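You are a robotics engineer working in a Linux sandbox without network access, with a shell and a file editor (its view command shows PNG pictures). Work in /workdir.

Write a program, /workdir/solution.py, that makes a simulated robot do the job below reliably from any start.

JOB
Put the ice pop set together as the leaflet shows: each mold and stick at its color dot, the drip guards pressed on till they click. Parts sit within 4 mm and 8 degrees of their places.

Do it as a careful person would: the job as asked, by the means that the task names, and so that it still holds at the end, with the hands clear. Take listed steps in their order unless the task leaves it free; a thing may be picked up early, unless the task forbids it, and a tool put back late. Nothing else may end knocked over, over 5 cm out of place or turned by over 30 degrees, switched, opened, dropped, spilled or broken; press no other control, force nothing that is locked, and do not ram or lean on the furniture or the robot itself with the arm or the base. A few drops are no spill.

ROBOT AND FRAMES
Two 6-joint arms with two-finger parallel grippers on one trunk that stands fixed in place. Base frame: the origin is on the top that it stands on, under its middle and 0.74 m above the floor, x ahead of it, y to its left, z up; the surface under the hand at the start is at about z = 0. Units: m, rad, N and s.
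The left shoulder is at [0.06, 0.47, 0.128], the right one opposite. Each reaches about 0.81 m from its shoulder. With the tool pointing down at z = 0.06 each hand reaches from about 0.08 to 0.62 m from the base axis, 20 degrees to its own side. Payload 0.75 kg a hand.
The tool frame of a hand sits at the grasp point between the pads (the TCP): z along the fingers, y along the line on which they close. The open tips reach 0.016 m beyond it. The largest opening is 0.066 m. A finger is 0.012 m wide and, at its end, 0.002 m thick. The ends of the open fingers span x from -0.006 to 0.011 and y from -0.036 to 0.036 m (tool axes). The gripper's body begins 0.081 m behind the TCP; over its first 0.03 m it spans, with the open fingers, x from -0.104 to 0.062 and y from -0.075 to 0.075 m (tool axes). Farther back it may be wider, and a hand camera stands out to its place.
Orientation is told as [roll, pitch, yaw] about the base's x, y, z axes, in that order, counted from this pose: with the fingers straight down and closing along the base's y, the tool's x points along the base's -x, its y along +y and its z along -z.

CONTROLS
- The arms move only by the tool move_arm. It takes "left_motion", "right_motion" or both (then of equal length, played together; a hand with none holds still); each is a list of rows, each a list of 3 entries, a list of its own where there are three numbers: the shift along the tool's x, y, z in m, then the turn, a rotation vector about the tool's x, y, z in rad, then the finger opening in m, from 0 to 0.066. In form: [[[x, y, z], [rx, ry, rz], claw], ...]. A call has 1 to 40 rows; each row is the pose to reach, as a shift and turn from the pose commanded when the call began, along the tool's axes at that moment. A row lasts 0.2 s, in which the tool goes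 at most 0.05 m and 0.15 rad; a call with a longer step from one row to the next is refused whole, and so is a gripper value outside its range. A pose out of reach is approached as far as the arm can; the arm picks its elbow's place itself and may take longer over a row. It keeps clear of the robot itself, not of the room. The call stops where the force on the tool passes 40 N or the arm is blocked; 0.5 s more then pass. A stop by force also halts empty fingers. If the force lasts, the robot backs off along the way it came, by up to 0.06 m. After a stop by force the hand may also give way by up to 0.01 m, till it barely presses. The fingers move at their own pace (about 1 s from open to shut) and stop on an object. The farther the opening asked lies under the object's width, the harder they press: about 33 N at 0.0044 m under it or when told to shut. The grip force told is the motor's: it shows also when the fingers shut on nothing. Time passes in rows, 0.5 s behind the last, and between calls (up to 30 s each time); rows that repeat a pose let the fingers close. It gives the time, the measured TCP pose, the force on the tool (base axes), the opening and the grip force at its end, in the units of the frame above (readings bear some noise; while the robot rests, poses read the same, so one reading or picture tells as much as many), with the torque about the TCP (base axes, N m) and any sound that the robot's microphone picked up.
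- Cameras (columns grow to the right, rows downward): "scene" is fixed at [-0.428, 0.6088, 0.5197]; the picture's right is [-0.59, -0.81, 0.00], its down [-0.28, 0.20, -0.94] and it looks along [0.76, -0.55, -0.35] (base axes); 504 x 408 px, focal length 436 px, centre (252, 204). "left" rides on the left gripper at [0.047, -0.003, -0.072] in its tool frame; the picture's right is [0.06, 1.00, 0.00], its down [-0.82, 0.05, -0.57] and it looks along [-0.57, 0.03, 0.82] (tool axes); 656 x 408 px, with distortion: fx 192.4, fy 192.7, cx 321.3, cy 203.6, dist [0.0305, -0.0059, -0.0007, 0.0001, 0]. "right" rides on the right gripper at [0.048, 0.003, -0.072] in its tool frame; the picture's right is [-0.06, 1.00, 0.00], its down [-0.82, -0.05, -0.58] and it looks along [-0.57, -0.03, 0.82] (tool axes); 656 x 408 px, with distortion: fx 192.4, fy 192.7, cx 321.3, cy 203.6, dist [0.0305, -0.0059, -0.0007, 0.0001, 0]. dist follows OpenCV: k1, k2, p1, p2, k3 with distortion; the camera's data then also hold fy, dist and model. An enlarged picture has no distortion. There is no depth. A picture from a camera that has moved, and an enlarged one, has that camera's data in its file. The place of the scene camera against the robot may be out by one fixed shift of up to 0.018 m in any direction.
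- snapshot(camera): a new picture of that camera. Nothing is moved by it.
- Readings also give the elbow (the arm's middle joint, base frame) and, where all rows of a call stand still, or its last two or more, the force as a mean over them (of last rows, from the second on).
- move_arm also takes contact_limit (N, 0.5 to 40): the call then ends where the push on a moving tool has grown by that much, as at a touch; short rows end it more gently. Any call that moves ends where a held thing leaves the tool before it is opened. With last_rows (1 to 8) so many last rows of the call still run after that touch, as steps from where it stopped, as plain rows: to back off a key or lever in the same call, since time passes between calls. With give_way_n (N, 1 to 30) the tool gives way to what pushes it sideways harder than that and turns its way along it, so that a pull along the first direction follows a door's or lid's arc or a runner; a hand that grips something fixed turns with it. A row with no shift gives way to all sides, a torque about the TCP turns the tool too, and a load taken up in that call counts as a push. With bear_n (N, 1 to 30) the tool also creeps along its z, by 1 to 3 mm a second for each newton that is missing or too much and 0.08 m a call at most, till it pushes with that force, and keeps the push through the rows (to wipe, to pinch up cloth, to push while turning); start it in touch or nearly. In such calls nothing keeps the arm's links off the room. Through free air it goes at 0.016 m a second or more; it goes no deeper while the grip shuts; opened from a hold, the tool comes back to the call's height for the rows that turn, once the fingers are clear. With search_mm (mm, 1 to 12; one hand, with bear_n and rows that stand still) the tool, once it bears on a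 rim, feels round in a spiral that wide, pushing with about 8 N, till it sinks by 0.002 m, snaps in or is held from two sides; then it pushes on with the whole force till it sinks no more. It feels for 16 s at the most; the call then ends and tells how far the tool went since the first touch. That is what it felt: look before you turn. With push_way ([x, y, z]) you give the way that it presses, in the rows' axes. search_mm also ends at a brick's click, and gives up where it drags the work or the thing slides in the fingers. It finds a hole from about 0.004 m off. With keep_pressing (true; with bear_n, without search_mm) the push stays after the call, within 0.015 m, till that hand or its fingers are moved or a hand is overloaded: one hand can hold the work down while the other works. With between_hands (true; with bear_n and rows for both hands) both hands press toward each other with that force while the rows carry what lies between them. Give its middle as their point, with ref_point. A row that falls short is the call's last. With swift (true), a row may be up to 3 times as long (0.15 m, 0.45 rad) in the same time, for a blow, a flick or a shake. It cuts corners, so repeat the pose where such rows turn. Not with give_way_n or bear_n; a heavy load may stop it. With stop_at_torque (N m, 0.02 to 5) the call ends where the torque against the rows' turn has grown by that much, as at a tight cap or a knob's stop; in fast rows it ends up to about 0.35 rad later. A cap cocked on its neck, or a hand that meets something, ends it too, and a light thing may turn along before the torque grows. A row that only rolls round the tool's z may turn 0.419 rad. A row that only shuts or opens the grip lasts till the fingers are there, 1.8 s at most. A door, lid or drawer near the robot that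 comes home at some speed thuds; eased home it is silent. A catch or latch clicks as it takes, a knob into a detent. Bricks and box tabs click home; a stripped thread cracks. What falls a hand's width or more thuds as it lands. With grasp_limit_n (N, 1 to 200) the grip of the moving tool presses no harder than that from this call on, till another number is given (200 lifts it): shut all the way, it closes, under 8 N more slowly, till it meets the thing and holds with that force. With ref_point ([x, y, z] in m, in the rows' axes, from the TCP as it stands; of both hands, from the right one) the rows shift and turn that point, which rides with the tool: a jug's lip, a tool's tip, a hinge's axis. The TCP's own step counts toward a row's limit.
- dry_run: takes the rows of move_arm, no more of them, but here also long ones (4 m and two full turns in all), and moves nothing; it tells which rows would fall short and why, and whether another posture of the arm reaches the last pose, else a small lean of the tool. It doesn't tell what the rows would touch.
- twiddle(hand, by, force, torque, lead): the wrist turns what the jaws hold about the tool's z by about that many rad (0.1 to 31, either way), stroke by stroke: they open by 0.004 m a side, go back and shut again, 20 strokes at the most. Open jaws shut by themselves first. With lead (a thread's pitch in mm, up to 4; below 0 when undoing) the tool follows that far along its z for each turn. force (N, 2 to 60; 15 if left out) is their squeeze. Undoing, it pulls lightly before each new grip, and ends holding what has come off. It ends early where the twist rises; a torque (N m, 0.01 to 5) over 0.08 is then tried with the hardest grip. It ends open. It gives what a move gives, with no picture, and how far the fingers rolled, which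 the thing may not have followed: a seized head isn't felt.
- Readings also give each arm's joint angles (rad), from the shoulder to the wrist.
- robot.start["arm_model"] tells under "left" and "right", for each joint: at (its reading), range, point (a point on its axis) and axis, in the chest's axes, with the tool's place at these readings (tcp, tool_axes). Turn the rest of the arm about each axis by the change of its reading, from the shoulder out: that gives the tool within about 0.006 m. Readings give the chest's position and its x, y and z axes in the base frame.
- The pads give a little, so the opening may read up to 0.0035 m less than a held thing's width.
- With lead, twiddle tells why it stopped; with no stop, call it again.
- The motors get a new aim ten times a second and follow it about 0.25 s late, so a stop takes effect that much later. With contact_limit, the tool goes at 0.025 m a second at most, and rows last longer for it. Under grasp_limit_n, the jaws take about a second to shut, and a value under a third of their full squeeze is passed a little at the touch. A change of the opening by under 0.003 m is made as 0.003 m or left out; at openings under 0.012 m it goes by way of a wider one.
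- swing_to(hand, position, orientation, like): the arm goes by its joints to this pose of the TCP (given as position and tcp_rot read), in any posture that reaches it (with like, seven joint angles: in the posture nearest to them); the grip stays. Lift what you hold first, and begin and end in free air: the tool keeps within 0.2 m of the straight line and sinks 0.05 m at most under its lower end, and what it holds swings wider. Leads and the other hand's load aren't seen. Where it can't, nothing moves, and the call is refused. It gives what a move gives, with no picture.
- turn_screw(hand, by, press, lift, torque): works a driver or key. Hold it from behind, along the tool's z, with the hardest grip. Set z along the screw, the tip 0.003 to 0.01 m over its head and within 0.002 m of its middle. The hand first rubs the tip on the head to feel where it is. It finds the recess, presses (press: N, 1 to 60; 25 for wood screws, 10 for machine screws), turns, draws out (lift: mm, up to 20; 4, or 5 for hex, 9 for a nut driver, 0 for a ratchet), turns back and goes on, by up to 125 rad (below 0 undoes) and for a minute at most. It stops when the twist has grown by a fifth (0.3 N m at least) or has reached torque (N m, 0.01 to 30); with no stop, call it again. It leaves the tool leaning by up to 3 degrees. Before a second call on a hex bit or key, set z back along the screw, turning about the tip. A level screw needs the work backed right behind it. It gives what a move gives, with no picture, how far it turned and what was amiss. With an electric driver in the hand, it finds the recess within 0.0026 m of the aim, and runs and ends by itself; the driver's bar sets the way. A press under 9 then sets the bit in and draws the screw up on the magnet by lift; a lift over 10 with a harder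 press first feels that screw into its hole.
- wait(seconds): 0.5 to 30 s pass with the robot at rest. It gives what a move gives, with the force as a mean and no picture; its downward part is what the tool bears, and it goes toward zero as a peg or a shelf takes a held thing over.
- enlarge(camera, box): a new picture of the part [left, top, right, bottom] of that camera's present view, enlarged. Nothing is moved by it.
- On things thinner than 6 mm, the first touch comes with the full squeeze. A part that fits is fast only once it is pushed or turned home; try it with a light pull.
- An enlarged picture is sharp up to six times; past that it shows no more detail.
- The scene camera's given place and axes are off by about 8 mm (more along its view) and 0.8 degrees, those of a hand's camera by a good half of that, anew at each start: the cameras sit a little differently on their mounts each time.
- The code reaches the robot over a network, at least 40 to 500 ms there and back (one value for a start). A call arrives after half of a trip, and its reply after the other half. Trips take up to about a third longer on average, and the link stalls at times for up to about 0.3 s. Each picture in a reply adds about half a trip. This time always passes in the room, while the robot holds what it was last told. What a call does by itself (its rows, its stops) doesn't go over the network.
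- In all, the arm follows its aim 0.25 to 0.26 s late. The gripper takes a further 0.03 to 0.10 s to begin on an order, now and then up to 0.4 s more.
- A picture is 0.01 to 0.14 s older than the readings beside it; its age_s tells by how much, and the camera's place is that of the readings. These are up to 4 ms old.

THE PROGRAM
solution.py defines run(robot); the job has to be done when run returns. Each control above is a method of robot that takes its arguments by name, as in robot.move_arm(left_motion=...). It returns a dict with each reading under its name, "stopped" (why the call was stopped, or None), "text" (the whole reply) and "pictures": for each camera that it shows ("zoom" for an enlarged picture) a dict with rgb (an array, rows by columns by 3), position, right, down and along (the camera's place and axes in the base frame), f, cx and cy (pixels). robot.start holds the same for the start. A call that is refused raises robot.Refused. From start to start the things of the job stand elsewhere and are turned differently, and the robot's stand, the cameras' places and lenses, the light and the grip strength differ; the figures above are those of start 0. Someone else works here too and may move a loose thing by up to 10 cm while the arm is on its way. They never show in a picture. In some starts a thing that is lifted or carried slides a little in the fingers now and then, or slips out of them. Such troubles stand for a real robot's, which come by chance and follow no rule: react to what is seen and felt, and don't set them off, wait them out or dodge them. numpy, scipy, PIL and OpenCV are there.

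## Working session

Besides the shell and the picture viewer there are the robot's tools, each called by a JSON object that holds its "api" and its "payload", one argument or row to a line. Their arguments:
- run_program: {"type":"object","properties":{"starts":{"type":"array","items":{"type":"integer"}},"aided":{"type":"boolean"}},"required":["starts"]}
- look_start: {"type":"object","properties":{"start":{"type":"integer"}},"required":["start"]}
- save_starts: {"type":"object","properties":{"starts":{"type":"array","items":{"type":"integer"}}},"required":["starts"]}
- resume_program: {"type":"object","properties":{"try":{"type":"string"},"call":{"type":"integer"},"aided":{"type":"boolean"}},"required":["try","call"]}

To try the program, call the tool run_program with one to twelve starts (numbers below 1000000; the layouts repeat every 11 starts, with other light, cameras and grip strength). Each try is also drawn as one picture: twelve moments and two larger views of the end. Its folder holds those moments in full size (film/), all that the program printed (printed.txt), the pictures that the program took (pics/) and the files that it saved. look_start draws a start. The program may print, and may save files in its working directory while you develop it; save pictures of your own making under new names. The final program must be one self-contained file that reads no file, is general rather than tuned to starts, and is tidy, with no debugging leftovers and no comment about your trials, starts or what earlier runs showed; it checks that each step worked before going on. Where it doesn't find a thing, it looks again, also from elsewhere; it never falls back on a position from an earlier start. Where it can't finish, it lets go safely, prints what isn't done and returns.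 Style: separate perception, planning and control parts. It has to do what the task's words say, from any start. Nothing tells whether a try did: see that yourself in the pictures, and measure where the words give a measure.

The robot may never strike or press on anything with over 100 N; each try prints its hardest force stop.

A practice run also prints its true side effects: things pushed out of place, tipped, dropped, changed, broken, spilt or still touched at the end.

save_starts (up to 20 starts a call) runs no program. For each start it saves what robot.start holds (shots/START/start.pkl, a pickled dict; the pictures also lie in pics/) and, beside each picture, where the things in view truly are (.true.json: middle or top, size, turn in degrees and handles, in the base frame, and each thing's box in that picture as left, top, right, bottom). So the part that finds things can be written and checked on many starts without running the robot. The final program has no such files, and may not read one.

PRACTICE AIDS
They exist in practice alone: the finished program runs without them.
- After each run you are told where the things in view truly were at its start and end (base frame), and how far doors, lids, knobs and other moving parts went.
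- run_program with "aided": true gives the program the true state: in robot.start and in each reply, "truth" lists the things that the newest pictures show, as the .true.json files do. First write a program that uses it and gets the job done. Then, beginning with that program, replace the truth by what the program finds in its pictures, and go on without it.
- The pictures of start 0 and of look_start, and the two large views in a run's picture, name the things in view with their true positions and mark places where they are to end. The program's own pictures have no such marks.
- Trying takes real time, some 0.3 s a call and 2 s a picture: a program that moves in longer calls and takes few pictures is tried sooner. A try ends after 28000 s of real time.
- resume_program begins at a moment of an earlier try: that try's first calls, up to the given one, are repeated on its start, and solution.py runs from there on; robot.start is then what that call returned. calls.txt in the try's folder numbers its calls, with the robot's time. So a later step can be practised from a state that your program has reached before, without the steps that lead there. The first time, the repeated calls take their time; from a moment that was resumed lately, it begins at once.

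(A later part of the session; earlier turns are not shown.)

```bash
cd /workdir; cat src/j_job.py
```

```text
# ---------------------------------------------------------------------------------------------------------------------
# The job
# ---------------------------------------------------------------------------------------------------------------------


class Scout:
    """Takes the cameras round to map the table, to calibrate the arms and to find the parts."""

    def __init__(self, arms):
        self.arms, self.scene, self.planner = arms, arms.scene, arms.planner
        self.views = []  # those since something last moved
        self.map_views, self.samples, self.mapping, self.focus, self.lost = [], {}, True, None, {}

    def look(self, arm, box=NEAR_BOX):
        view = arm.look(box)
        self.views.append(view)
        if self.mapping:
            self.map_views.append(view)
        if box == WIDE_BOX:
            self.samples[arm.side] = view
        return view

    def chart(self, finger_margin=1.5 * MM):
        """Draws the map anew, with the colours and the cameras' places as they are now known."""
        for arm in self.arms:
            arm.calibration.palette = Palette([view for view in self.map_views if view.calibration is arm.calibration])
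        for view in self.map_views:
            view.update(finger_margin)
        self.scene.ground = Ground(self.map_views, self.scene.first_seen)

    def choose_homes(self):
        for arm in self.arms:
            self.planner.homes[arm.side] = home_posture(Surroundings(arm.calibration, [], self.scene.ground, arm.record))

    def map_table(self):
        for arm in self.arms:
            self.look(arm, WIDE_BOX)
        self.chart(5 * MM)
        self.choose_homes()
        for _ in self.survey(list(self.views)):
            self.chart(5 * MM)

    def by_nearness(self, point):
        return sorted(self.arms, key=lambda arm: (self.arms.holds(arm), length(SHOULDER[arm.side] - point)))

    def survey(self, views):
        """Adds wide views to these till they cover the table; yields after each."""
        for arm in self.arms if self.focus is None else self.by_nearness(self.focus):
            for _ in range(12):
                around = self.planner.surroundings(arm.side)
                if not self.arms.go_to_any(arm, survey_postures(around, arm.joints(), self.samples[arm.side], views, self.focus)):
                    break
                views.append(self.look(arm, WIDE_BOX))
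                yield

    def calibrate(self):
        """Calibrates both arms on views of the stand, and reads its dots."""
        stand, sightings = self.scene.stand, []
        self.scene.first_seen = [Part(STAND, WHITE, stand.pose)]
        self.chart(5 * MM)
        for arm in self.by_nearness(self.views[-1].camera[:3, 3]):
            postures = calibration_postures(self.planner.surroundings(arm.side), stand.pose, 7)
            while postures:
                postures.sort(key=lambda posture: -np.abs(posture - arm.joints()).max())
                if not self.arms.go_to_any(arm, postures.pop()[None]):
                    continue
                view = self.look(arm)
                view.update(5 * MM)
                fit = sight_stand(view, stand.pose)
                if fit.quality < 0.8:
                    fit = max(fit, seek_stand(view, CELLS[length(CELLS - stand.pose[:3, 3]) < 0.1]), key=lambda fit: fit.quality)
                if fit.quality > 0.68:
                    sightings.append(Sighting(view, fit))
                    pose = calibrate([each.calibration for each in self.arms], sightings)
                    stand.pose = stand.pose if pose is None else pose
            if sum(sighting.view.calibration is arm.calibration and sighting.misfit < 6 for sighting in sightings) < 4:
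                arm.calibration.adopt(np.zeros(18))
                self.lose(stand)
                raise Trouble("the views of the stand do not agree")
        self.scene.first_seen = [Part(STAND, WHITE, stand.pose)]
        self.chart()
        self.choose_homes()
        self.scene.dots = read_dots(stand.pose, [sighting.view for sighting in sightings])

    def close_views(self, spot, count):
        """So many close views of a spot from different sides, recent ones as far as there are any."""
        views = []
        for view in self.views[::-1]:
            ray = view.camera[:3, 3] - spot
            shown = view.locate(spot + rounded_outline(0.035, 0.035, 0.035, 0, 2))[2].all() and length(ray) < 0.3
            if shown and all(unit(ray) @ unit(other.camera[:3, 3] - spot) < np.cos(22 * DEG) for other in views):
                views.append(view)
        for arm in self.by_nearness(spot):
            while len(views) < count:
                if not self.arms.go_to_any(arm, inspection_postures(self.planner.surroundings(arm.side), arm.joints(), spot, views)):
                    break
                views.append(self.look(arm))
        return views[:max(count, 3)]

    def examine(self, shape, colour, spot):
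        """The pose of such a part at a spot, if close views show one."""
        finder = fit = None
        for count, least in ((2, 1.6), (3, 1.53), (4, 1.43)):
            views = self.close_views(spot, count)
            if finder is None or views != finder.views:
                finder = Finder(shape, colour, views, self.scene.parts)
                spots = finder.spots(self.scene.supports(shape, spot, 0.08))
                if not spots:
                    break
                spot = spots[0]
                fit = finder.identify(self.scene.supports(shape), spot, [fit.pose] if fit else [])
            if fit.score < 1.15 or fit.agreement < 0.35:
                break
            if fit.score > least and fit.quality > 0.6 and fit.support > 60 and not finder.clashes(fit.pose[None])[0]:
                return fit.pose
        return None

    def find_stand(self):
        """Looks for the stand in the views so far, then from close by, then in a new survey."""
        def seek(spot, views):
            outline = spot + rounded_outline(0.1, 0.1, 0.1, 0)
            views = sorted(views, key=lambda view: length(view.camera[:3, 3] - spot) - view.locate(outline)[2].mean())
            return max((seek_stand(view, self.scene.supports(STAND, spot, 0.1)) for view in views[:2]),
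                       key=lambda fit: fit.quality, default=Fit(None))

        if not self.views:
            list(self.survey([]))
        doubtful = []
        for spot in Finder(STAND, WHITE, self.views).spots(self.scene.supports(STAND))[:10]:
            fit = seek(spot, self.views)
            if fit.quality > 0.72 and fit.support > 150:
                return self.scene.add(Part(STAND, WHITE, fit.pose))
            doubtful.append((fit.quality * min(fit.support / 150, 1), spot))
        for _, spot in sorted(doubtful, key=lambda entry: -entry[0])[:4]:
            fit = seek(spot, self.close_views(spot, 2))
            if fit.quality > 0.66 and fit.support > 150:
                return self.scene.add(Part(STAND, WHITE, fit.pose))
        self.views = []
        raise Trouble("the stand is nowhere to be seen")

    def find(self, shape, colour, rounds=2):
        """Looks for a part where it was lost, in the recent views and then, round after round, all over the table."""
        if (shape, colour) in self.lost and self.take_in(shape, colour, self.lost.pop((shape, colour))):
            return True
        for round_ in range(rounds + 1):
            if round_:
                self.views = []
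            tried = []
            for _ in self.survey([]) if round_ else [None] * bool(self.views):
                for spot in Finder(shape, colour, self.views, self.scene.parts).spots(self.scene.supports(shape))[:3]:
                    if all(length(spot - other) > 0.02 for other in tried):
                        tried.append(spot)
                        if self.take_in(shape, colour, spot):
                            return True
        return False

    def take_in(self, shape, colour, spot):
        pose = self.examine(shape, colour, spot)
        if pose is not None:
            self.scene.add(Part(shape, colour, pose))
            self.scene.first_seen.append(Part(shape, colour, pose))
        return pose is not None

    def take_stock(self, shapes, rounds):
        """Finds the missing parts of these shapes."""
        missing = [(shape, colour) for shape in shapes for colour in self.scene.missing(shape)]
        if any([self.find(shape, colour, rounds) for shape, colour in missing]):
            self.scene.ground = Ground(self.map_views, self.scene.first_seen)

    def lose(self, part):
        """Forgets a part that is not where it was thought to be, and all views that may show it there."""
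        self.scene.forget(part)
        self.views, self.focus = [], part.pose[:3, 3]
        self.lost[part.shape, part.colour] = self.focus

    def track(self, part, view, held):
        """Tells whether a part is there in a view, and refines its pose if enough of it shows."""
        fit = refit(part, view, [other for other in self.scene.others(part) if other.shape is not STAND] + list(held))
        settled = part.shape is GUARD and part.slot in self.scene.clicked
        there = fit.quality > max(0.45 if settled else 0.55, 0.85 - 0.5 * fit.filled)
        if there and (fit.support > 42 or not part.fixed):
            self.scene.move(part, fit.pose)
        return there

    def confirm(self, part, view, held=()):
        """Refines the pose of a part, and first of the stand if that bears it; if the part is not there, that is trouble."""
        suspect = part if part.slot is None or self.track(self.scene.stand, view, held) else self.scene.stand
        if not self.track(part, view, held):
            self.lose(suspect)
            raise Trouble(f"the {describe(suspect.shape, suspect.colour)} is not where it was")


class Worker:
    """Picks parts up, sets them down and presses guards home."""

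    def __init__(self, arms, scout):
        self.arms, self.scout, self.scene, self.planner = arms, scout, arms.scene, arms.planner

    def pick(self, transfer):
        arm, part = self.arms.by_side[transfer.side], transfer.part
        planned = part.pose
        self.arms.go(arm, arm.calibration.joints(planned @ transfer.grasp @ shift(z=-APPROACH)), opening_for(transfer.width))
        self.scout.confirm(part, arm.look())
        cost = self.planner.pick_costs(arm.side, part, part.pose[None], transfer.width, transfer.grasp[None], 0.0)
        if not sits(part.pose, planned, 5 * MM, 7 * DEG) or np.isinf(cost).all():
            return
        self.scout.views, self.scout.mapping = [], False
        try:
            self.reach_in(arm, part.pose @ transfer.grasp)
            if not 0.7 * transfer.width < arm.read("opening") < transfer.width + 0.003:
                raise Trouble(f"the fingers missed the {describe(part.shape, part.colour)}")
        except Trouble:
            self.let_go(arm, opening_for(transfer.width))
            self.scout.lose(part)
            raise
        self.scene.forget(part)
        self.arms.carried, transfer.grasp = transfer, centred(invert(part.pose) @ arm.tool(), transfer.grasp)
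        arm.glide(shift(z=STEPS[part.shape].lift) @ arm.tool(), step=0.005)
        self.check_hold()

    def draw_out(self, mold, side, hook, draw):
        """Hooks a finger into the mouth of a lying mold and draws it sideways along the table."""
        arm, planned = self.arms.by_side[side], mold.pose
        self.arms.go(arm, arm.calibration.joints(planned @ hook @ shift(z=-APPROACH)))
        self.scout.confirm(mold, arm.look())
        if not sits(mold.pose, planned, 5 * MM, 7 * DEG):
            return
        self.scout.mapping = False
        try:
            self.reach_in(arm, mold.pose @ hook)
            arm.glide(arm.tool() @ draw, step=0.004, free=False)
        finally:
            self.scout.lose(mold)
            self.let_go(arm, PRESS_OPENING)

    @staticmethod
    def reach_in(arm, tool):
        """Takes the tool along its fingers to a pose and shuts them."""
        for gap in (0.03, 0.008, 0.0):
            arm.glide(tool @ shift(z=-gap), free=gap > 0)
        arm.grip(0)

    def let_go(self, arm, opening):
        arm.grip(opening)
        arm.glide(arm.tool() @ shift(z=-APPROACH), onward=False)

    def check_hold(self):
        """Notices if the held part has slipped out."""
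        transfer = self.arms.carried
        arm = self.arms.by_side[transfer.side]
        if arm.read("opening") < 0.7 * transfer.width:
            self.arms.carried, self.scout.views, self.scout.focus = None, [], arm.tool()[:3, 3]
            raise Trouble(f"the {describe(transfer.part.shape, transfer.part.colour)} slipped out")

    def measure_hold(self, arm, lowered=False):
        """Finds how the part sits in the hand, which has to succeed if it is bound for its seat; returns the view."""
        self.check_hold()
        transfer, view = self.arms.carried, arm.look()
        part, tool = transfer.part, arm.calibration.tool(view.joints)
        part.pose = tool @ invert(transfer.grasp)
        fit = fit_in_hand(view, part, tool @ PAD, self.scene.parts if lowered else self.scene.others(self.scene.stand), lowered)
        if fit.quality > 0.5:
            part.pose, transfer.grasp = fit.pose, invert(fit.pose) @ tool
        elif transfer.rest is None:
            raise Trouble(f"the {describe(part.shape, part.colour)} does not show well in the hand")
        return view

    def check_place(self, place, view, part):
        if place.base:
            return self.scout.confirm(place.base, view, [part])
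        ring = place.pose[:3, 3] * (1, 1, 0) + np.vstack([rounded_outline(r, r, r, 0) for r in (0.02, 0.04)])
        if (labels_at(view, unexplained(view, [part]), ring) >= RED).sum() > 2:
            self.scene.ground.bare[length(CELLS - place.pose[:3, 3]) < 0.08] = 0
            self.arms.carried.rest = None
            raise Trouble("the place on the table is taken")

    def unload(self):
        """Brings the held part to its place; if that keeps failing, to a rest on the table."""
        transfer = self.arms.carried
        transfer.attempts += 1
        surplus = transfer.attempts - STEPS[transfer.part.shape].tries
        place = self.planner.place_for(transfer, seat_allowed=surplus <= 0)
        if place is None or surplus > 3:
            self.give_up_part()
        else:
            self.put(place)

    def line_up(self, arm, place, planned):
        """Brings the held part just over a place; tells whether that went with the hand about as planned."""
        transfer = self.arms.carried
        part, foot = transfer.part, shift(z=-transfer.part.shape.half[Z])
        for attempt in itertools.count():
            tool, miss = place.pose @ transfer.grasp, (invert(place.pose) @ part.pose @ foot)[:2, 3]
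            if not sits(tool, planned, 8 * MM, 6 * DEG):
                return False
            if attempt and (place.base is None or length(miss / STEPS[part.shape].leeway) < 1):
                return True
            if attempt == 3:
                raise Trouble(f"the {describe(part.shape, part.colour)} is not in line")
            arm.line_up(shift(z=place.depth) @ tool, (invert(transfer.grasp) @ foot)[:3, 3])
            view = self.measure_hold(arm)
            if place.base:
                self.scout.confirm(place.base, view, [part])

    def put(self, place):
        transfer = self.arms.carried
        arm, part, planned = self.arms.by_side[transfer.side], transfer.part, place.pose @ transfer.grasp
        self.arms.go(arm, arm.calibration.joints(lookout(part.shape, place.depth, planned)))
        self.check_place(place, self.measure_hold(arm), part)
        self.scout.views = []
        try:
            if not self.line_up(arm, place, planned):
                return
            arm.lower(place.pose @ transfer.grasp, place.depth)
            self.measure_hold(arm, lowered=True)
            if place.base and not sits(part.pose, place.pose, min(place.depth / 2, 6 * MM), 7 * DEG):
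                raise Trouble(f"the {describe(part.shape, part.colour)} does not sit right")
            self.arms.carried = None
        finally:
            rise = planned[Z, 3] + place.depth + HOVER - arm.tool()[Z, 3]
            if self.arms.carried and rise > 0:
                arm.glide(shift(z=rise) @ arm.tool(), step=0.005)
        part.pose = shift(z=place.pose[Z, 3] - place.drop - part.pose[Z, 3]) @ part.pose
        self.scene.add(part)
        self.scene.clicked -= {transfer.slot} if part.shape is GUARD and place.base else set()
        self.let_go(arm, opening_for(transfer.width))
        self.scout.confirm(part, arm.look())

    def press(self, slot, handy):
        guard = self.scene.seated(GUARD, slot)
        plan = self.planner.press(guard, handy)
        if plan is None:
            raise Trouble("no hand can press the guard")
        arm, touch = self.arms.by_side[plan[0]], plan[1]
        self.arms.go(arm, arm.calibration.joints(shift(z=APPROACH) @ guard.pose @ touch), PRESS_OPENING)
        self.scout.confirm(guard, arm.look())
        try:
            for gap in (0.014, 0.004, -0.0005):
                arm.glide(shift(z=gap) @ guard.pose @ touch, free=gap > 0)
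            if not arm.press(PRESS_FORCE):
                raise Trouble("the guard did not click")
            self.scene.clicked.add(slot)
        finally:
            arm.glide(shift(z=APPROACH) @ guard.pose @ touch, onward=False)

    def give_up_part(self):
        """Lowers what is held onto the nearest bare place and lets go of it."""
        transfer = self.arms.carried
        arm = self.arms.by_side[transfer.side]
        tool, load = arm.tool(), Part(transfer.part.shape, WHITE, invert(transfer.grasp)).spheres()
        height = lowest_point(tool, np.vstack([load, hand_spheres(transfer.width)]))
        for spot in self.scene.free_spots(tool[:3, 3], 8):
            low = shift(*(spot[:2] - tool[:2, 3]), -height) @ tool
            if joint_room(arm.calibration.joints(shift(z=np.array([0, 0.05])) @ low)).min() > 0.05:
                self.arms.go(arm, arm.calibration.joints(shift(z=0.05) @ low))
                arm.glide(low, free=False)
                self.arms.carried, self.scout.views, self.scout.focus = None, [], spot
                self.scout.lost[transfer.part.shape, transfer.part.colour] = spot
                return self.let_go(arm, opening_for(transfer.width))
        raise Trouble("there is no place to set the part down")


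PRESS_FORCE = 35.0


def describe(shape, colour):
    return f"{COLOUR_NAMES[colour]} {shape.name}" if colour in COLOUR_NAMES else shape.name


class Job:
    """Goes through the leaflet's steps, always on from what is known to be done."""
    MOST_MOVES, MOST_TROUBLES = 140, 18

    def __init__(self, robot):
        self.arms = Arms(robot)
        self.scene, self.planner = self.arms.scene, self.arms.planner
        self.scout = Scout(self.arms)
        self.worker = Worker(self.arms, self.scout)
        self.mapped, self.checked, self.handy = False, False, SIDES[0]
        self.presses, self.draws, self.dead_ends, self.most_done = [0] * 4, 0, 0, 0

    def unfinished(self, shape):
        return [slot for slot in range(4) if not self.scene.seated(shape, slot)]

    def advance(self):
        """Does the next thing; tells whether there is any point in going on."""
        scene = self.scene
        if not self.mapped:
            self.scout.map_table()
            self.mapped = True
        if scene.stand is None:
            self.scout.find_stand()
        if not scene.dots:
            self.scout.calibrate()
        if self.scout.mapping:
            self.scout.take_stock((MOLD, STICK, GUARD), rounds=0)
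        if self.arms.carried:
            self.scout.take_stock(list(STEPS)[:list(STEPS).index(self.arms.carried.part.shape)], rounds=0)
            self.worker.unload()
            return True
        for slot in range(4):
            if scene.seated(GUARD, slot) and slot not in scene.clicked and self.presses[slot] < 3:
                self.presses[slot] += 1
                self.worker.press(slot, self.handy)
                return True
        for shape in STEPS:
            if self.unfinished(shape):
                self.checked = False
                return self.fetch(shape)
        self.checked, checked = True, self.checked
        if not checked:
            self.check_set()
        return not checked

    def fetch(self, shape):
        """Picks up the next part of a shape; tells whether there is any point in going on."""
        self.scout.take_stock([shape], rounds=2)
        if not self.unfinished(shape) or shape is MOLD and self.free_a_mold():
            return True
        transfer = self.planner.next_transfer(shape)
        if transfer is None:
            self.dead_ends += 1
            for part in [part for part in self.scene.parts if part.shape is shape and not part.fixed]:
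                self.scout.lose(part)
            for arm in self.arms:
                arm.record.unreached.clear()
            return self.dead_ends < 4
        self.handy = transfer.side
        self.worker.pick(transfer)
        return True

    def free_a_mold(self):
        """Draws out a mold that lies where it cannot be gripped; tells whether there was one."""
        for part in self.scene.parts:
            plan = part.shape is MOLD and self.draws < 4 and self.planner.draw_out(part)
            if plan:
                self.draws += 1
                self.worker.draw_out(part, *plan)
                return True
        return False

    def check_set(self):
        """Looks the finished set over."""
        view = self.scout.close_views(self.scene.stand.pose[:3, 3] + (0, 0, 0.09), 1)[0]
        for part in [self.scene.stand] + [part for part in self.scene.parts if part.shape is STICK]:
            if view.locate(place_points(part.pose, part.shape.corners))[2].mean() > 0.9:
                self.scout.confirm(part, view)

    def assemble(self):
        for _ in range(self.MOST_MOVES):
            done = sum(part.fixed for part in self.scene.parts) + len(self.scene.clicked)
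            if done > self.most_done:
                self.most_done, self.planner.troubles = done, 0
            try:
                if self.arms.carried:
                    self.arms.by_side[self.arms.carried.side].grip(0)
                    self.worker.check_hold()
                if self.planner.troubles >= self.MOST_TROUBLES or not self.advance():
                    break
            except Trouble as trouble:
                print(f"Trouble: {trouble}.")
                self.planner.troubles += 1

    def withdraw(self):
        """Sets down what is still held and takes both hands clear."""
        steps = [self.worker.give_up_part] if self.arms.carried else []
        for step in steps + [lambda arm=arm: self.arms.park(arm) for arm in self.arms if self.planner.homes]:
            try:
                step()
            except Trouble as trouble:
                print(f"Trouble: {trouble}.")

    def shortfalls(self):
        if self.scene.stand is None or not self.scene.dots:
            return ["the stand was not found"]
        names = [COLOUR_NAMES[colour] for colour in self.scene.dots]
        return ([f"no {shape.name} sits at the {names[slot]} dot" for shape in STEPS for slot in self.unfinished(shape)]
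                + [f"no click was heard at the {names[slot]} dot" for slot in range(4) if slot not in self.scene.clicked])


def run(robot):
    job = Job(robot)
    job.assemble()
    job.withdraw()
    shortfalls = job.shortfalls()
    print(f"Not done: {'; '.join(shortfalls)}." if shortfalls else "The ice pop set is put together.")
```

```bash
cd /workdir; cp -r src src_030; cat src/h_control.py src/e_scene.py
```

```text
# ---------------------------------------------------------------------------------------------------------------------
# Control
# ---------------------------------------------------------------------------------------------------------------------


class Trouble(Exception):
    """A step did not work out."""


class NoWay(Trouble):
    """An arm cannot get to a posture."""


class Stopped(Trouble):
    """An arm was held up short of a posture."""


class Play:
    """Learns how far each joint's aim has to lead the joint, against its sag and against its friction.

    A joint's lead is: a local bias + a constant + sag * load + heading * (friction + growth * |load|).
    """

    def __init__(self, side):
        self.side = side
        self.terms = np.zeros((6, 5))
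        self.terms[:, 1:] = 1e-3 * np.array([(0, 0, 2.7, 0), (-3, -3.4, 9, 1.4), (-4, 0, 5.5, 0),
                                             (0, -13, 1.5, 0), (0, -2, 2, 0), (0, 0, 3, 0)])
        spread = np.array([[1, 2, 0, 1, 0], [3, 5, 1, 4, 0.6], [2, 5, 1, 3, 0.6],
                           [1, 2, 2, 1, 0], [2, 3, 2, 2, 0], [1, 2, 0, 2, 0]]) * 1e-3
        self.doubt = spread[:, :, None] ** 2 * np.eye(5)
        self.noise = np.array([0.7, 1.5, 1.5, 1, 1.5, 1]) * 1e-3

    def factors(self, joints, heading):
        load = gravity_load(self.side, joints)
        return np.stack(np.broadcast_arrays(1.0, 1.0, load, heading, heading * np.abs(load)), -1)

    def lead(self, joints, heading):
        return (self.factors(joints, heading) * self.terms).sum(-1)

    def learn(self, joints, heading, miss, travel):
        """Takes in by how much the joints missed their goal at the end of a move."""
        fading = np.exp(-travel / 0.5)
        self.terms[:, 0] *= fading
        self.doubt[:, 0, :] *= fading
        self.doubt[:, :, 0] *= fading
        self.doubt[:, 0, 0] += self.noise ** 2 * (2 * (1 - fading ** 2) + 0.3)
        factors = self.factors(joints, heading)
        for joint in np.flatnonzero(heading):
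            link = self.doubt[joint] @ factors[joint]
            expected = factors[joint] @ link + self.noise[joint] ** 2
            gain = link / max(expected, miss[joint] ** 2 / 6)
            self.terms[joint] += gain * miss[joint]
            self.doubt[joint] -= np.outer(gain, link)


class Link:
    """The calls to the robot and its newest readings."""

    def __init__(self, robot):
        self.robot, self.readings = robot, robot.start

    def call(self, name, **arguments):
        reply = getattr(self.robot, name)(**arguments)
        if "left_position" in reply:
            self.readings = reply
        return reply


class Arm:
    """Moves one arm by its joint angles as they read."""
    STIFFNESS = np.array([300, 400, 300, 80, 90, 50])

    def __init__(self, link, side):
        self.link, self.side, self.play = link, side, Play(side)
        mount = invert(self.read_pose()) @ camera_pose(link.readings["pictures"][side])
        self.calibration = Calibration(side, mount, Palette())
        self.opening, self.aim, self.heading, self.snaps = WIDEST, None, np.zeros(6), 0
        self.record = Record()

    def read(self, name):
        return np.array(self.link.readings[f"{self.side}_{name}"])

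    def read_pose(self):
        return make_pose(Rotation.from_euler("xyz", self.read("tcp_rot")).as_matrix(), self.read("position")) @ POINTING_DOWN

    def joints(self):
        """The joint readings, which are rounded, refined by the reading of the tool's pose."""
        joints = self.read("joint angles")[[0, 1, 3, 4, 5, 6]] * JOINT_SIGNS[self.side]
        read, tool, weights = self.read_pose(), tool_pose(self.side, joints), np.array([5, 5, 5, 1, 1, 1])
        motion = jacobian(self.side, joints) * weights[:, None]
        miss = np.r_[read[:3, 3] - tool[:3, 3], to_twist(read @ invert(tool))[3:]] * weights
        return joints + np.linalg.solve(motion.T @ motion + np.eye(6), motion.T @ miss)

    def tool(self):
        return self.calibration.tool(self.joints())

    def anchor(self):
        """Sets the commanded pose, from which all rows count, to a known one that holds the arm where it is."""
        joints = self.joints()
        self.aim, self.heading = tool_pose(self.side, joints + self.play.lead(joints, 0)), np.zeros(6)
        angles = Rotation.from_matrix((self.aim @ POINTING_DOWN)[:3, :3]).as_euler("xyz")
        try:
            self.link.call("swing_to", hand=self.side, position=self.aim[:3, 3].tolist(), orientation=angles.tolist(),
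                           like=self.read("joint angles").tolist())
        except self.link.robot.Refused:
            self.aim = self.read_pose()

    def send(self, aims):
        """Plays a row for each of these joint aims."""
        if self.aim is None:
            self.anchor()
        poses = [self.aim]
        for pose in tool_pose(self.side, aims):
            distance, angle = apart(poses[-1], pose)
            count = 1 + int(max(distance / 0.047, angle / 0.14))
            poses.extend(blend(poses[-1], pose, np.arange(1, count + 1) / count))
        for first in range(1, len(poses), 40):
            twists = to_twist(invert(self.aim) @ np.array(poses[first:first + 40]))
            rows = [[twist[:3].tolist(), twist[3:].tolist(), self.opening] for twist in twists]
            reply = self.link.call("move_arm", **{f"{self.side}_motion": rows})
            self.aim = self.aim @ from_twist(twists[-1])
            self.snaps += any(sound in str(reply.get("heard")) for sound in ("snap", "click"))
            if reply["stopped"] or "short by" in reply["text"]:
                self.aim = None
                kind = Trouble if "left the tool" in str(reply["stopped"]) else Stopped
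                raise kind(f"the {self.side} arm stopped: {reply['stopped'] or 'out of reach'}")

    def follow(self, path, step=0.035, free=True, onward=False):
        """Follows joint angles, about a step a row, to a halt.

        In free air it learns from how it ends. If it is to go onward, the aims stay against the joints' friction.
        """
        start = self.joints()
        path = np.vstack([start, path])
        tools = tool_pose(self.side, path)
        distance, angle = apart(tools[:-1], tools[1:])
        progress = np.concatenate([[0], np.cumsum(np.maximum(distance / step, angle / min(0.125, 6 * step)) + 1e-9)])
        pace = np.cumsum([0.6] + [1] * int(progress[-1]) + [0.5, 0.15])
        goals = np.stack([np.interp(pace / pace[-1] * progress[-1], progress, angles) for angles in path.T], -1)
        goals, here, headings = np.vstack([goals] + 2 * [goals[-1]]), start, [self.heading]
        for goal in goals:
            moves = np.abs(goal - here) > 4e-4
            headings.append(np.where(moves, np.sign(goal - here), headings[-1]))
            here = np.where(moves, goal, here)
        aims = goals + self.play.lead(goals, np.array(headings[1:]))
        try:
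            self.send(aims if onward else np.vstack([aims, goals[-1] + self.play.lead(goals[-1], 0)]))
        except Stopped:
            self.record.barred.append(goals[min(np.argmin(length(goals - self.joints())) + 2, len(goals) - 1)])
            raise
        self.heading = headings[-1] * onward
        if free:
            self.play.learn(goals[-1], headings[-1], goals[-1] - self.joints(), length(goals[-1] - start))

    def glide(self, tool, step=0.008, free=True, onward=True):
        """Takes the tool straight to a pose."""
        distance, angle = apart(self.tool(), tool)
        path = self.calibration.joints(blend(self.tool(), tool, np.linspace(0, 1, 2 + int(max(distance / 0.005, angle / 0.03)))))
        if joint_room(path).min() < -0.02 or np.abs(np.diff(path, axis=0)).max() > 0.3:
            raise Trouble(f"the {self.side} arm cannot reach that far")
        self.follow(path[1:], step, free, onward)

    def line_up(self, tool, point):
        """Takes the tool down to just over a pose, till a point of its frame is well in line."""
        for gap in (HOVER, 0.01, 0.007, 0.005, 0.0038, 0.0028):
            self.glide(shift(z=gap) @ tool)
            if gap < 0.006 and length((place_points(self.tool(), point[None]) - place_points(tool, point[None]))[0, :2]) < 0.45 * MM:
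                break

    def lower(self, tool, depth):
        """Takes the tool down the last stretch to a pose; it must not lag behind."""
        for height in sorted({max(depth - 0.005, 0), max(depth - 0.015, 0), 0}, reverse=True):
            self.glide(shift(z=height) @ tool, step=0.004, free=False)
            if depth and self.tool()[Z, 3] - tool[Z, 3] - height > (0.003 if height else min(depth / 2, 0.006)):
                raise Trouble("the part does not go in")

    def press(self, most):
        """Presses the fingertips straight down, harder and harder, till something snaps; tells whether it did."""
        joints, snaps = self.joints(), self.snaps
        tips = (tool_pose(self.side, joints) @ TIPS)[:3, 3]
        leverage, aim = jacobian(self.side, joints, tips)[:3].T, joints + self.play.lead(joints, self.heading)
        push = np.zeros(3)
        while self.snaps == snaps and self.read("wrist_force")[Z] < most and push[Z] > -2 * most:
            drift = (tool_pose(self.side, self.joints()) @ TIPS)[:3, 3] - tips
            push -= (*np.clip(500 * drift[:2], -2, 2), np.clip(0.4 * (most - self.read("wrist_force")[Z]), 1.5, 8))
            self.send(np.array([aim + leverage @ push / self.STIFFNESS] * 2))
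        return self.snaps > snaps

    def grip(self, opening):
        self.opening = float(opening)
        self.link.call("move_arm", **{f"{self.side}_motion": [[[0, 0, 0], [0, 0, 0], self.opening]]})

    def look(self, box=NEAR_BOX):
        reply = self.link.call("enlarge", camera=self.side, box=list(box))
        return View(reply["pictures"]["zoom"], self.calibration, self.joints(), float(self.read("opening")))


class Arms:
    """Both arms: one is out at a time, while the other waits at its home."""

    def __init__(self, robot):
        link = Link(robot)
        self.by_side = {side: Arm(link, side) for side in SIDES}
        self.scene, self.carried = Scene(), None
        self.planner = Planner(self.scene, {arm.side: arm.calibration for arm in self}, {arm.side: arm.record for arm in self})

    def __iter__(self):
        return iter(self.by_side.values())

    def other(self, arm):
        return next(other for other in self if other is not arm)

    def holds(self, arm):
        return self.carried is not None and self.carried.side == arm.side

    def move(self, arm, joints, opening=WIDEST):
        """Takes an arm to a posture, clear of everything; empty fingers open as told."""
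        if self.holds(arm):
            part = self.carried.part
            load = Part(part.shape, part.colour, invert(self.carried.grasp)).spheres()
            spheres = np.vstack([hand_spheres(self.carried.width), load])
        else:
            spheres, arm.opening = hand_spheres(opening), opening
        around = self.planner.surroundings(arm.side, other_joints=self.other(arm).joints())
        path = around.route(arm.joints(), joints, spheres) if joint_room(joints) > 0 else None
        if path is None:
            arm.record.unreached.append(joints)
            raise NoWay(f"the {arm.side} arm has no free way")
        arm.follow(path)

    def park(self, arm):
        if np.abs(arm.joints() - self.planner.homes[arm.side]).max() > 0.1:
            self.move(arm, self.planner.homes[arm.side])

    def go(self, arm, joints, opening=WIDEST):
        self.park(self.other(arm))
        self.move(arm, joints, opening)

    def go_to_any(self, arm, postures):
        """Takes an arm to the first of these postures that it can get to; tells whether there was one."""
        for _ in range(4):
            if len(postures):
                try:
                    self.go(arm, postures[0])
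                    return True
                except NoWay:
                    postures = postures[np.abs(postures - postures[0])[:, :3].max(1) > 0.4]
        return False
CELL = 0.005
CELLS = np.stack(np.meshgrid(np.arange(-0.5, 0.9, CELL), np.arange(-0.9, 0.9, CELL), 0.0, indexing="ij"), -1)[:, :, 0]
FARTHEST = 0.6
TALLEST = 0.27


def without_specks(mask, size):
    """The part of a mask of cells that a disc of this size can sweep."""
    disc = cv2.getStructuringElement(cv2.MORPH_ELLIPSE, (round(size / CELL) | 1,) * 2)
    return cv2.morphologyEx(mask.astype(np.uint8), cv2.MORPH_OPEN, disc) > 0


def signed_distance(mask):
    return CELL * (ndimage.distance_transform_edt(~mask) - ndimage.distance_transform_edt(mask))


def large_patches(mask, area):
    patches, count = ndimage.label(mask)
    return [patches == index for index in 1 + np.flatnonzero(np.bincount(patches.ravel())[1:] * CELL ** 2 > area)]


def cells_under(blocks, margin):
    under = np.zeros(CELLS.shape[:2], bool)
    for block in blocks:
        near = length(CELLS[..., :2] - block.pose[:2, 3]) < length(block.half) + margin
        under[near] |= block.distance(CELLS[near] + (0, 0, block.pose[Z, 3])) < margin
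    return under


def cells_shown(view, cells):
    return view.locate(cells)[2] & (length(cells - view.camera[:3, 3]) < FARTHEST)


class Ground:
    """A map of the table: how far it reaches, where it is bare, where boards lie and where something tall may stand."""

    def __init__(self, views, parts):
        labels = np.array([labels_at(view, unexplained(view, parts), CELLS) * cells_shown(view, CELLS) for view in views])
        seen, table, wood = (labels > DARK).sum(0), (labels == TABLE).sum(0), (labels == WOOD).sum(0)
        feet = cells_under([block for block in FIXED_BLOCKS if block.pose[Z, 3] < 0.05], 0.0)
        surely = np.any([feet] + large_patches(without_specks(table > 0.6 * seen, 0.03), 0.015), 0)
        top, whole = np.zeros((2, *feet.shape), np.uint8)
        outline = cv2.convexHull(np.argwhere(surely.T).astype(np.int32))
        cv2.fillConvexPoly(top, outline, 1)
        cv2.fillConvexPoly(whole, cv2.boxPoints(cv2.minAreaRect(outline)).round().astype(np.int32), 1)
        self.inward = -signed_distance(top > 0)
        bare, wooden = (table > 0.3 * seen) & (self.inward > 0), (wood > 0.3 * seen) & (self.inward > 0)
        self.boards = [block for patch in large_patches(without_specks(wooden, 0.01), 0.012) for block in self.board(patch)]
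        known = bare | wooden | cells_under([block for part in parts for block in part.blocks()] + self.boards, 0.008)
        self.bare = signed_distance(~bare | cells_under(self.boards, 0.0) | feet)
        self.tall = signed_distance(without_specks(~known & (whole > 0) & (signed_distance(feet) > 0.03), 0.035)) - 0.01
        self.open = ~without_specks(~known, 0.13) & (self.inward > 0) & ~feet
        bulky = np.any([feet] + large_patches(without_specks(~known & (self.inward > 0), 0.05), 0.03), 0)
        self.roomy = self.open & (signed_distance(bulky) > 0.015) & (self.inward > 0.025)

    @staticmethod
    def board(patch):
        """The blocks of the board that a wooden patch of cells shows."""
        centre, size, angle = cv2.minAreaRect(CELLS[patch][:, :2].astype(np.float32))
        pose, half = shift(*centre) @ turn(Z, (angle + 90 * (size[X] > size[Y])) * DEG), np.sort(size) / 2
        holders = MOLD_HOLDERS if length(half - MOLD_BOARD_HALF) < min(0.02, length(half - STICK_BOARD_HALF)) else []
        return [Block(pose, (*half, BOARD_TOP), 0.01)] + [Block(pose @ holder, MOLD_HOLDER_HALF) for holder in holders]

    def gaps(self, points):
        """How far the points are from anything tall and from walls, which may stand a little beyond the table."""
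        index = np.clip(((points[..., :2] - CELLS[0, 0, :2]) / CELL + 0.5).astype(int), 0, np.array(CELLS.shape[:2]) - 1)
        row, column = index[..., 0], index[..., 1]
        return np.minimum(self.inward[row, column] + 0.07, np.maximum(self.tall[row, column], points[..., Z] - TALLEST))


class Scene:
    """What is known of the table and of the parts on it."""

    def __init__(self):
        self.parts, self.dots, self.clicked = [], (), set()
        self.ground, self.first_seen, self.riders = None, [], []

    @property
    def stand(self):
        return next((part for part in self.parts if part.shape is STAND), None)

    def others(self, *parts):
        return [part for part in self.parts if part not in parts]

    def blocks(self, *without):
        """The obstacles on the table; a stick that was first seen upright stands in a holder."""
        holders = [Block(shift(*part.pose[:2, 3], STICK_HOLDER_HALF[Z]) @ turn(Z, heading_of(part.pose)), STICK_HOLDER_HALF)
                   for part in self.first_seen if in_holder(part.shape, part.pose)]
        return self.ground.boards + holders + [block for part in self.others(*without) for block in part.blocks()]

    def colour(self, shape, slot):
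        return WHITE if shape is GUARD else self.dots[slot]

    def missing(self, shape):
        """The colours of the parts of this shape whose place is not known."""
        colours = [self.colour(shape, slot) for slot in range(len(self.dots))]
        for part in self.parts:
            if part.shape is shape:
                colours.remove(part.colour)
        return colours

    def seated(self, shape, slot):
        """The part of this shape that sits at a slot, if any does."""
        return next((part for part in self.parts if part.shape is shape and (part.slot == slot or shape is STAND)), None)

    def seat(self, shape, slot):
        """The pose that a part is to have at a slot, or None while its base is not there."""
        base = self.seated(STEPS[shape].base, slot)
        return None if base is None else base.pose @ seat_on_base(shape, slot)

    def open_seats(self, shape):
        """For each slot that is ready for a part of this shape: the pose that it is to have."""
        return {slot: self.seat(shape, slot) for slot in range(len(self.dots))
                if self.seated(STEPS[shape].base, slot) and not self.seated(shape, slot)}

    def borne_by(self, base):
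        """The seated parts that rest on a part, directly or not."""
        above = list(STEPS)[[STAND, *STEPS].index(base.shape):]
        return [part for part in self.parts
                if part.slot is not None and part.shape in above and (part.slot == base.slot or base.shape is STAND)]

    def move(self, part, pose):
        """Takes in a new pose of a part. What is fixed stays level, and what it bears moves along."""
        pose = levelled(pose, part.pose[Z, 3]) if part.fixed else pose
        for rider in self.borne_by(part):
            rider.pose = levelled(pose @ invert(part.pose) @ rider.pose, rider.pose[Z, 3])
        part.pose = pose

    def forget(self, part):
        borne = self.borne_by(part)
        if part.shape is STAND:
            self.riders = [replace(rider, pose=invert(part.pose) @ rider.pose) for rider in borne]
        self.parts = self.others(part, *borne)

    def add(self, part):
        """Takes in a part; if it is where it belongs, it counts as seated from now on."""
        part.slot = None
        if part.shape is STAND:
            part.pose = levelled(part.pose, STAND.half[Z])
            self.parts += [replace(rider, pose=part.pose @ rider.pose) for rider in self.riders]
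        else:
            for slot, seat in self.open_seats(part.shape).items():
                if part.colour == self.colour(part.shape, slot) and sits(part.pose, seat, 6 * MM, 8 * DEG):
                    part.slot, part.pose = slot, levelled(part.pose, seat[Z, 3])
                elif part.shape is GUARD and slot in self.clicked and sits(part.pose, seat, 0.015, np.inf):
                    part.slot, part.pose = slot, seat
        self.parts.append(part)

    def supports(self, shape, near=(0, 0), within=np.inf):
        """The points on which a part of this shape may rest."""
        points = [CELLS[self.ground.roomy if shape is GUARD else self.ground.open]]
        if shape is not STAND:
            uppermost = [max(part.blocks(), key=lambda block: block.pose[Z, 3]) for part in self.parts]
            points += [CELLS[cells_under([block], 0.0) & self.ground.open] + (0, 0, block.pose[Z, 3] + block.half[Z])
                       for block in self.blocks(*self.parts) + uppermost if block.pose[Z, Z] > 0.99]
            points += [seat[:3, 3] + rounded_outline(0.001, 0.001, 0.001, -shape.half[Z]) for seat in self.open_seats(shape).values()]
        points = np.vstack(points)
        return points[length(points[:, :2] - near[:2]) < within]

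    def free_spots(self, near, count, spacing=0.06):
        """Bare places ahead of the trunk with room round them, the nearest first."""
        spots = CELLS[(self.ground.bare > 0.045) & ~cells_under(self.blocks(), 0.055) & (CELLS[..., X] > 0)]
        spots, chosen = spots[np.argsort(length(spots - near))], []
        while len(spots) and len(chosen) < count:
            chosen.append(spots[0])
            spots = spots[length(spots - spots[0]) > spacing]
        return np.reshape(chosen, (-1, 3))


def sits(pose, seat, distance, angle):
    """Whether a part is this near to a pose, either way round."""
    distances, angles = apart(pose, seat @ turn(Z, np.array([0, np.pi])))
    return distances[0] < distance and angles.min() < angle
```

```bash
cd /workdir/dev; cat tr.sh; echo; grep -n "" ../runs/030_start12/trace.txt | wc -l; ./tr.sh 030_start12 480 680 | cut -c1-220 | head -150
```

```text
#!/bin/bash
# tr.sh RUN from to [grep -v pattern]
awk -v a=$2 -v b=$3 '{ if ($2 ~ /^#/) c=substr($2,2)+0; if (c>=a && c<=b) print }' ../runs/$1/trace.txt | grep -Ev "${4:-XXXX}" | cut -c1-140

293
1069 #482   in hand q0.93 f0.97 a0.65 c0.97 n92 d -0.2 0.1 0.1 deg -0.0 0.3 -0.0 
1069 #482   refit stand q0.92 f0.98 a0.58 c1.00 n259 d -0.1 -0.1 -0.0 deg 0.0 0.1 0.0 
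1069 #482   refit drip guard q0.89 f0.95 a0.43 c1.00 n179 d -0.1 -0.1 -0.2 deg -0.0 0.0 0.1 
1080 #489   in hand q0.93 f0.97 a0.65 c0.97 n92 d -0.1 0.0 -0.0 deg -0.0 0.2 0.2 
1080 #489   refit stand q0.92 f0.98 a0.58 c1.00 n259 d -0.6 -0.0 -0.1 deg 0.0 0.1 -0.1 
1080 #489   refit drip guard q0.92 f0.97 a0.46 c1.00 n188 d -0.1 0.0 -0.3 deg 0.0 0.0 0.0 
1088 #493   in hand q0.92 f0.91 a0.35 c0.98 n52 d -0.1 0.3 0.2 deg -0.0 0.1 0.3 
1093 #496   refit stand q0.92 f0.89 a0.54 c1.00 n259 d 0.5 -0.1 0.1 deg -0.0 0.1 0.1 
1093 #496   refit green stick q0.87 f0.96 a0.38 c1.00 n36 d -0.2 -0.1 0.0 deg 0.0 0.0 0.1 
1093 #496 plan blue stick slot 3 right w44 grasp-tilt 90 cost 10.7 via 190 -150 5 (40.1s)
1119 #498   refit blue stick q0.81 f0.99 a0.74 c1.00 n106 d -1.4 -0.1 0.1 deg -0.5 -0.5 -2.9 
1137 #506   in hand q0.59 f0.81 a0.58 c1.00 n128 d -13.9 8.5 -0.8 deg 1.1 0.4 -0.0 
1155 #515 identify blue stick at 188 -142 11: 185 -141 6 tilt 90 q0.89 f0.95 a0.80 c0.98 n227 views 2 (5.6s)
1155 #515 plan blue stick slot 3 right w22 grasp-tilt 53 cost 7.1  (35.8s)
1188 #517   refit blue stick q0.88 f0.99 a0.73 c1.00 n76 d 1.0 -0.4 0.0 deg -0.0 -0.4 -2.7 
1205 #525   in hand q0.58 f0.17 a0.07 c0.94 n50 d 0.1 1.3 14.0 deg 0.1 -10.7 0.7 
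1205 #525   refit stand q0.88 f0.84 a0.06 c1.00 n29 d 0.0 -0.4 0.0 deg 0.0 -0.0 -0.0 
1205 #525   refit drip guard q0.82 f0.99 a0.74 c1.00 n92 d 0.4 -0.2 -0.0 deg -0.0 0.0 -0.6 
1209 #528   in hand q0.62 f0.81 a0.48 c0.99 n61 d -8.1 0.0 11.8 deg -1.3 10.7 -0.9 (2.5s)
1209 #528   refit stand q0.58 f0.88 a0.12 c1.00 n0 d 0.0 0.0 0.0 deg 0.0 0.0 0.0 
1209 #528   refit drip guard q0.57 f0.97 a0.53 c1.00 n13 d 3.1 0.0 -0.0 deg 0.0 0.0 0.7 
1228 #537 identify blue stick at 133 -123 5: 133 -124 7 tilt 91 q0.80 f0.98 a0.85 c0.96 n196 views 2 (8.9s)
1228 #537 plan blue stick slot 3 right w44 grasp-tilt 90 cost 9.2 via 30 200 11 (37.4s)
1266 #540   refit blue stick q0.91 f0.99 a0.74 c1.00 n119 d 1.3 0.4 0.1 deg 0.4 -0.1 -1.1 
1284 #548   in hand q0.43 f0.72 a0.51 c1.00 n86 d -19.7 4.8 -0.1 deg -1.1 0.4 0.0 
1295 #555   in hand q0.52 f0.74 a0.55 c1.00 n108 d -14.9 3.0 0.8 deg -0.5 -1.2 -0.0 (1.6s)
1321 #566 identify blue stick at -3 182 11: -4 183 11 tilt 90 q0.91 f0.99 a0.85 c0.95 n223 views 2 (2.8s)
1321 #566 plan blue stick slot 3 left w10 grasp-tilt 58 cost 2.4  
1336 #568   refit blue stick q0.91 f0.99 a0.74 c1.00 n73 d -0.5 0.1 -0.0 deg 0.5 0.1 -0.9 
1355 #576   in hand q0.84 f0.38 a0.20 c1.00 n76 d -0.3 -0.6 5.0 deg -5.4 0.3 -0.4 
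1355 #576   refit stand q0.58 f0.75 a0.00 c1.00 n0 d 0.0 0.0 0.0 deg 0.0 0.0 0.0 
1355 #576   refit drip guard q0.71 f0.98 a0.58 c1.00 n9 d -0.2 0.1 -0.0 deg 0.0 -0.0 0.0 
1366 #583   in hand q0.76 f0.57 a0.29 c1.00 n67 d 0.0 0.3 0.4 deg 0.0 -0.1 -0.3 
1366 #583   refit stand q0.58 f0.75 a0.00 c1.00 n0 d 0.0 0.0 0.0 deg 0.0 0.0 0.0 
1366 #583   refit drip guard q0.58 f0.98 a0.57 c1.00 n8 d -0.3 -0.4 -0.0 deg -0.0 -0.0 -0.5 
Trouble: the part does not go in.
1373 #588   in hand q0.74 f0.63 a0.33 c1.00 n65 d 0.2 0.9 1.4 deg -0.0 0.2 0.4 
1373 #588   refit stand q0.58 f0.75 a0.00 c1.00 n0 d 0.0 0.0 0.0 deg 0.0 0.0 0.0 
1373 #588   refit drip guard q0.83 f0.98 a0.56 c1.00 n9 d -0.5 -0.8 0.0 deg 0.0 -0.0 0.1 
1380 #593   in hand q0.76 f0.62 a0.32 c1.00 n66 d 0.0 0.0 0.0 deg -0.0 0.0 0.2 
1380 #593   refit stand q0.58 f0.75 a0.00 c1.00 n0 d 0.0 0.0 0.0 deg 0.0 0.0 0.0 
1380 #593   refit drip guard q0.70 f0.97 a0.54 c1.00 n10 d 0.6 -1.4 0.0 deg 0.0 0.0 -0.7 
Trouble: the part does not go in.
1387 #598   in hand q0.76 f0.58 a0.26 c1.00 n66 d -0.0 0.7 1.0 deg -0.0 0.2 0.2 
1387 #598   refit stand q0.58 f0.75 a0.00 c1.00 n0 d 0.0 0.0 0.0 deg 0.0 0.0 0.0 
1387 #598   refit drip guard q0.78 f0.98 a0.60 c1.00 n10 d 0.2 -0.7 -0.0 deg 0.0 0.0 -0.2 
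1397 #605   in hand q0.79 f0.60 a0.25 c0.98 n69 d -0.1 0.6 0.9 deg 0.0 0.2 -0.0 
1397 #605   refit stand q0.58 f0.75 a0.00 c1.00 n0 d 0.0 0.0 0.0 deg 0.0 0.0 0.0 
1397 #605   refit drip guard q0.66 f0.97 a0.49 c1.00 n9 d 0.8 -1.1 -0.0 deg 0.0 -0.0 0.3 
Trouble: the part does not go in.
1404 #610   in hand q0.78 f0.68 a0.29 c0.98 n68 d 0.1 0.9 1.4 deg -0.0 0.1 0.1 
1404 #610   refit stand q0.58 f0.75 a0.00 c1.00 n0 d 0.0 0.0 0.0 deg 0.0 0.0 0.0 
1404 #610   refit drip guard q0.75 f0.97 a0.49 c1.00 n4 d -0.6 -1.4 0.0 deg 0.0 -0.0 0.1 
1414 #617   in hand q0.71 f0.66 a0.29 c1.00 n61 d 0.0 0.8 1.3 deg -0.0 -0.0 0.0 
1414 #617   refit stand q0.58 f0.75 a0.00 c1.00 n0 d 0.0 0.0 0.0 deg 0.0 0.0 0.0 
1414 #617   refit drip guard q0.62 f0.97 a0.49 c1.00 n9 d 0.6 -0.4 -0.0 deg 0.0 -0.0 -0.1 
Trouble: the part does not go in.
1422 #622   in hand q0.70 f0.69 a0.27 c0.98 n60 d 0.0 0.8 1.1 deg 0.0 0.1 -0.0 
1422 #622   refit stand q0.58 f0.75 a0.00 c1.00 n0 d 0.0 0.0 0.0 deg 0.0 0.0 0.0 
1422 #622   refit drip guard q0.75 f0.97 a0.49 c1.00 n4 d -0.4 -1.6 0.0 deg 0.0 -0.0 -0.1 
1432 #629   in hand q0.70 f0.60 a0.23 c1.00 n60 d -0.1 0.9 1.3 deg -0.0 0.2 0.2 
1432 #629   refit stand q0.58 f0.75 a0.00 c1.00 n0 d 0.0 0.0 0.0 deg 0.0 0.0 0.0 
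1432 #629   refit drip guard q0.65 f0.97 a0.47 c1.00 n9 d -0.4 -0.7 -0.0 deg -0.0 -0.0 -0.1 
1442 #636   in hand q0.70 f0.67 a0.26 c0.98 n59 d 0.2 1.5 2.1 deg -0.0 0.0 0.1 
1442 #636   refit stand q0.58 f0.75 a0.00 c1.00 n0 d 0.0 0.0 0.0 deg 0.0 0.0 0.0 
1442 #636   refit drip guard q0.79 f0.96 a0.38 c1.00 n12 d 0.2 -0.6 -0.0 deg -0.0 0.0 0.1 
1450 #640   in hand q0.69 f0.88 a0.12 c0.35 n33 d -0.2 1.6 -0.9 deg -0.0 0.2 0.2 
1454 #643   refit stand q0.53 f0.52 a0.06 c1.00 n21 d -1.4 1.6 -0.0 deg -0.0 -0.0 0.0 
1454 #643   refit blue stick q0.24 f0.41 a0.05 c1.00 n7 d -3.4 -0.6 -0.0 deg 0.0 0.0 0.3 
Trouble: the stand is not where it was.
1529 #675 identify stand at -11 550 9: -18 563 12 tilt 1 q0.50 f0.85 a0.40 c0.31 n164 views 1 
1529 #675   stand q0.49 f0.77 a0.34 c1.00 n221 
1529 #675 identify stand at -102 545 9: -115 549 4 tilt 1 q0.25 f0.99 a0.61 c0.41 n146 views 1 
1529 #675   stand q0.51 f0.73 a0.12 c1.00 n213 
1529 #675 identify stand at 220 -61 9: 212 -82 10 tilt 0 q0.78 f0.76 a0.56 c0.89 n426 views 1 
1529 #675   stand q0.77 f0.76 a0.56 c1.00 n424 
1529 #675 identify stand at 330 -86 9: 280 -95 3 tilt 4 q0.53 f0.61 a0.44 c0.92 n311 views 1 
1529 #675   stand q0.78 f0.76 a0.56 c1.00 n429 
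1529 #675 identify stand at 290 -71 9: 276 -96 10 tilt 3 q0.43 f0.55 a0.40 c0.90 n239 views 1 
1529 #675   stand q0.72 f0.66 a0.31 c1.00 n291 
1542 #678   refit stand q0.88 f0.97 a0.45 c1.00 n222 d -0.2 -1.1 -0.5 deg 0.1 0.2 -0.1 
1542 #678   refit red stick q0.82 f0.96 a0.41 c1.00 n29 d -0.1 -0.1 0.1 deg -0.0 -0.0 -0.3 
1542 #678   refit stand q0.88 f0.97 a0.47 c1.00 n228 d -0.0 0.0 -0.5 deg 0.1 0.2 0.0 
1542 #678   refit orange stick q0.82 f0.75 a0.00 c1.00 n28 d 0.8 -0.8 0.1 deg 0.0 -0.0 -0.3 
1542 #678   refit stand q0.88 f0.97 a0.47 c1.00 n227 d 0.0 -0.0 -0.5 deg 0.1 0.2 -0.0 
1542 #678   refit green stick q0.79 f0.96 a0.43 c1.00 n33 d 0.4 -0.9 0.1 deg 0.0 -0.0 -0.3 
The ice pop set is put together.
calls 680 real 2490 s in calls 1956 s
```

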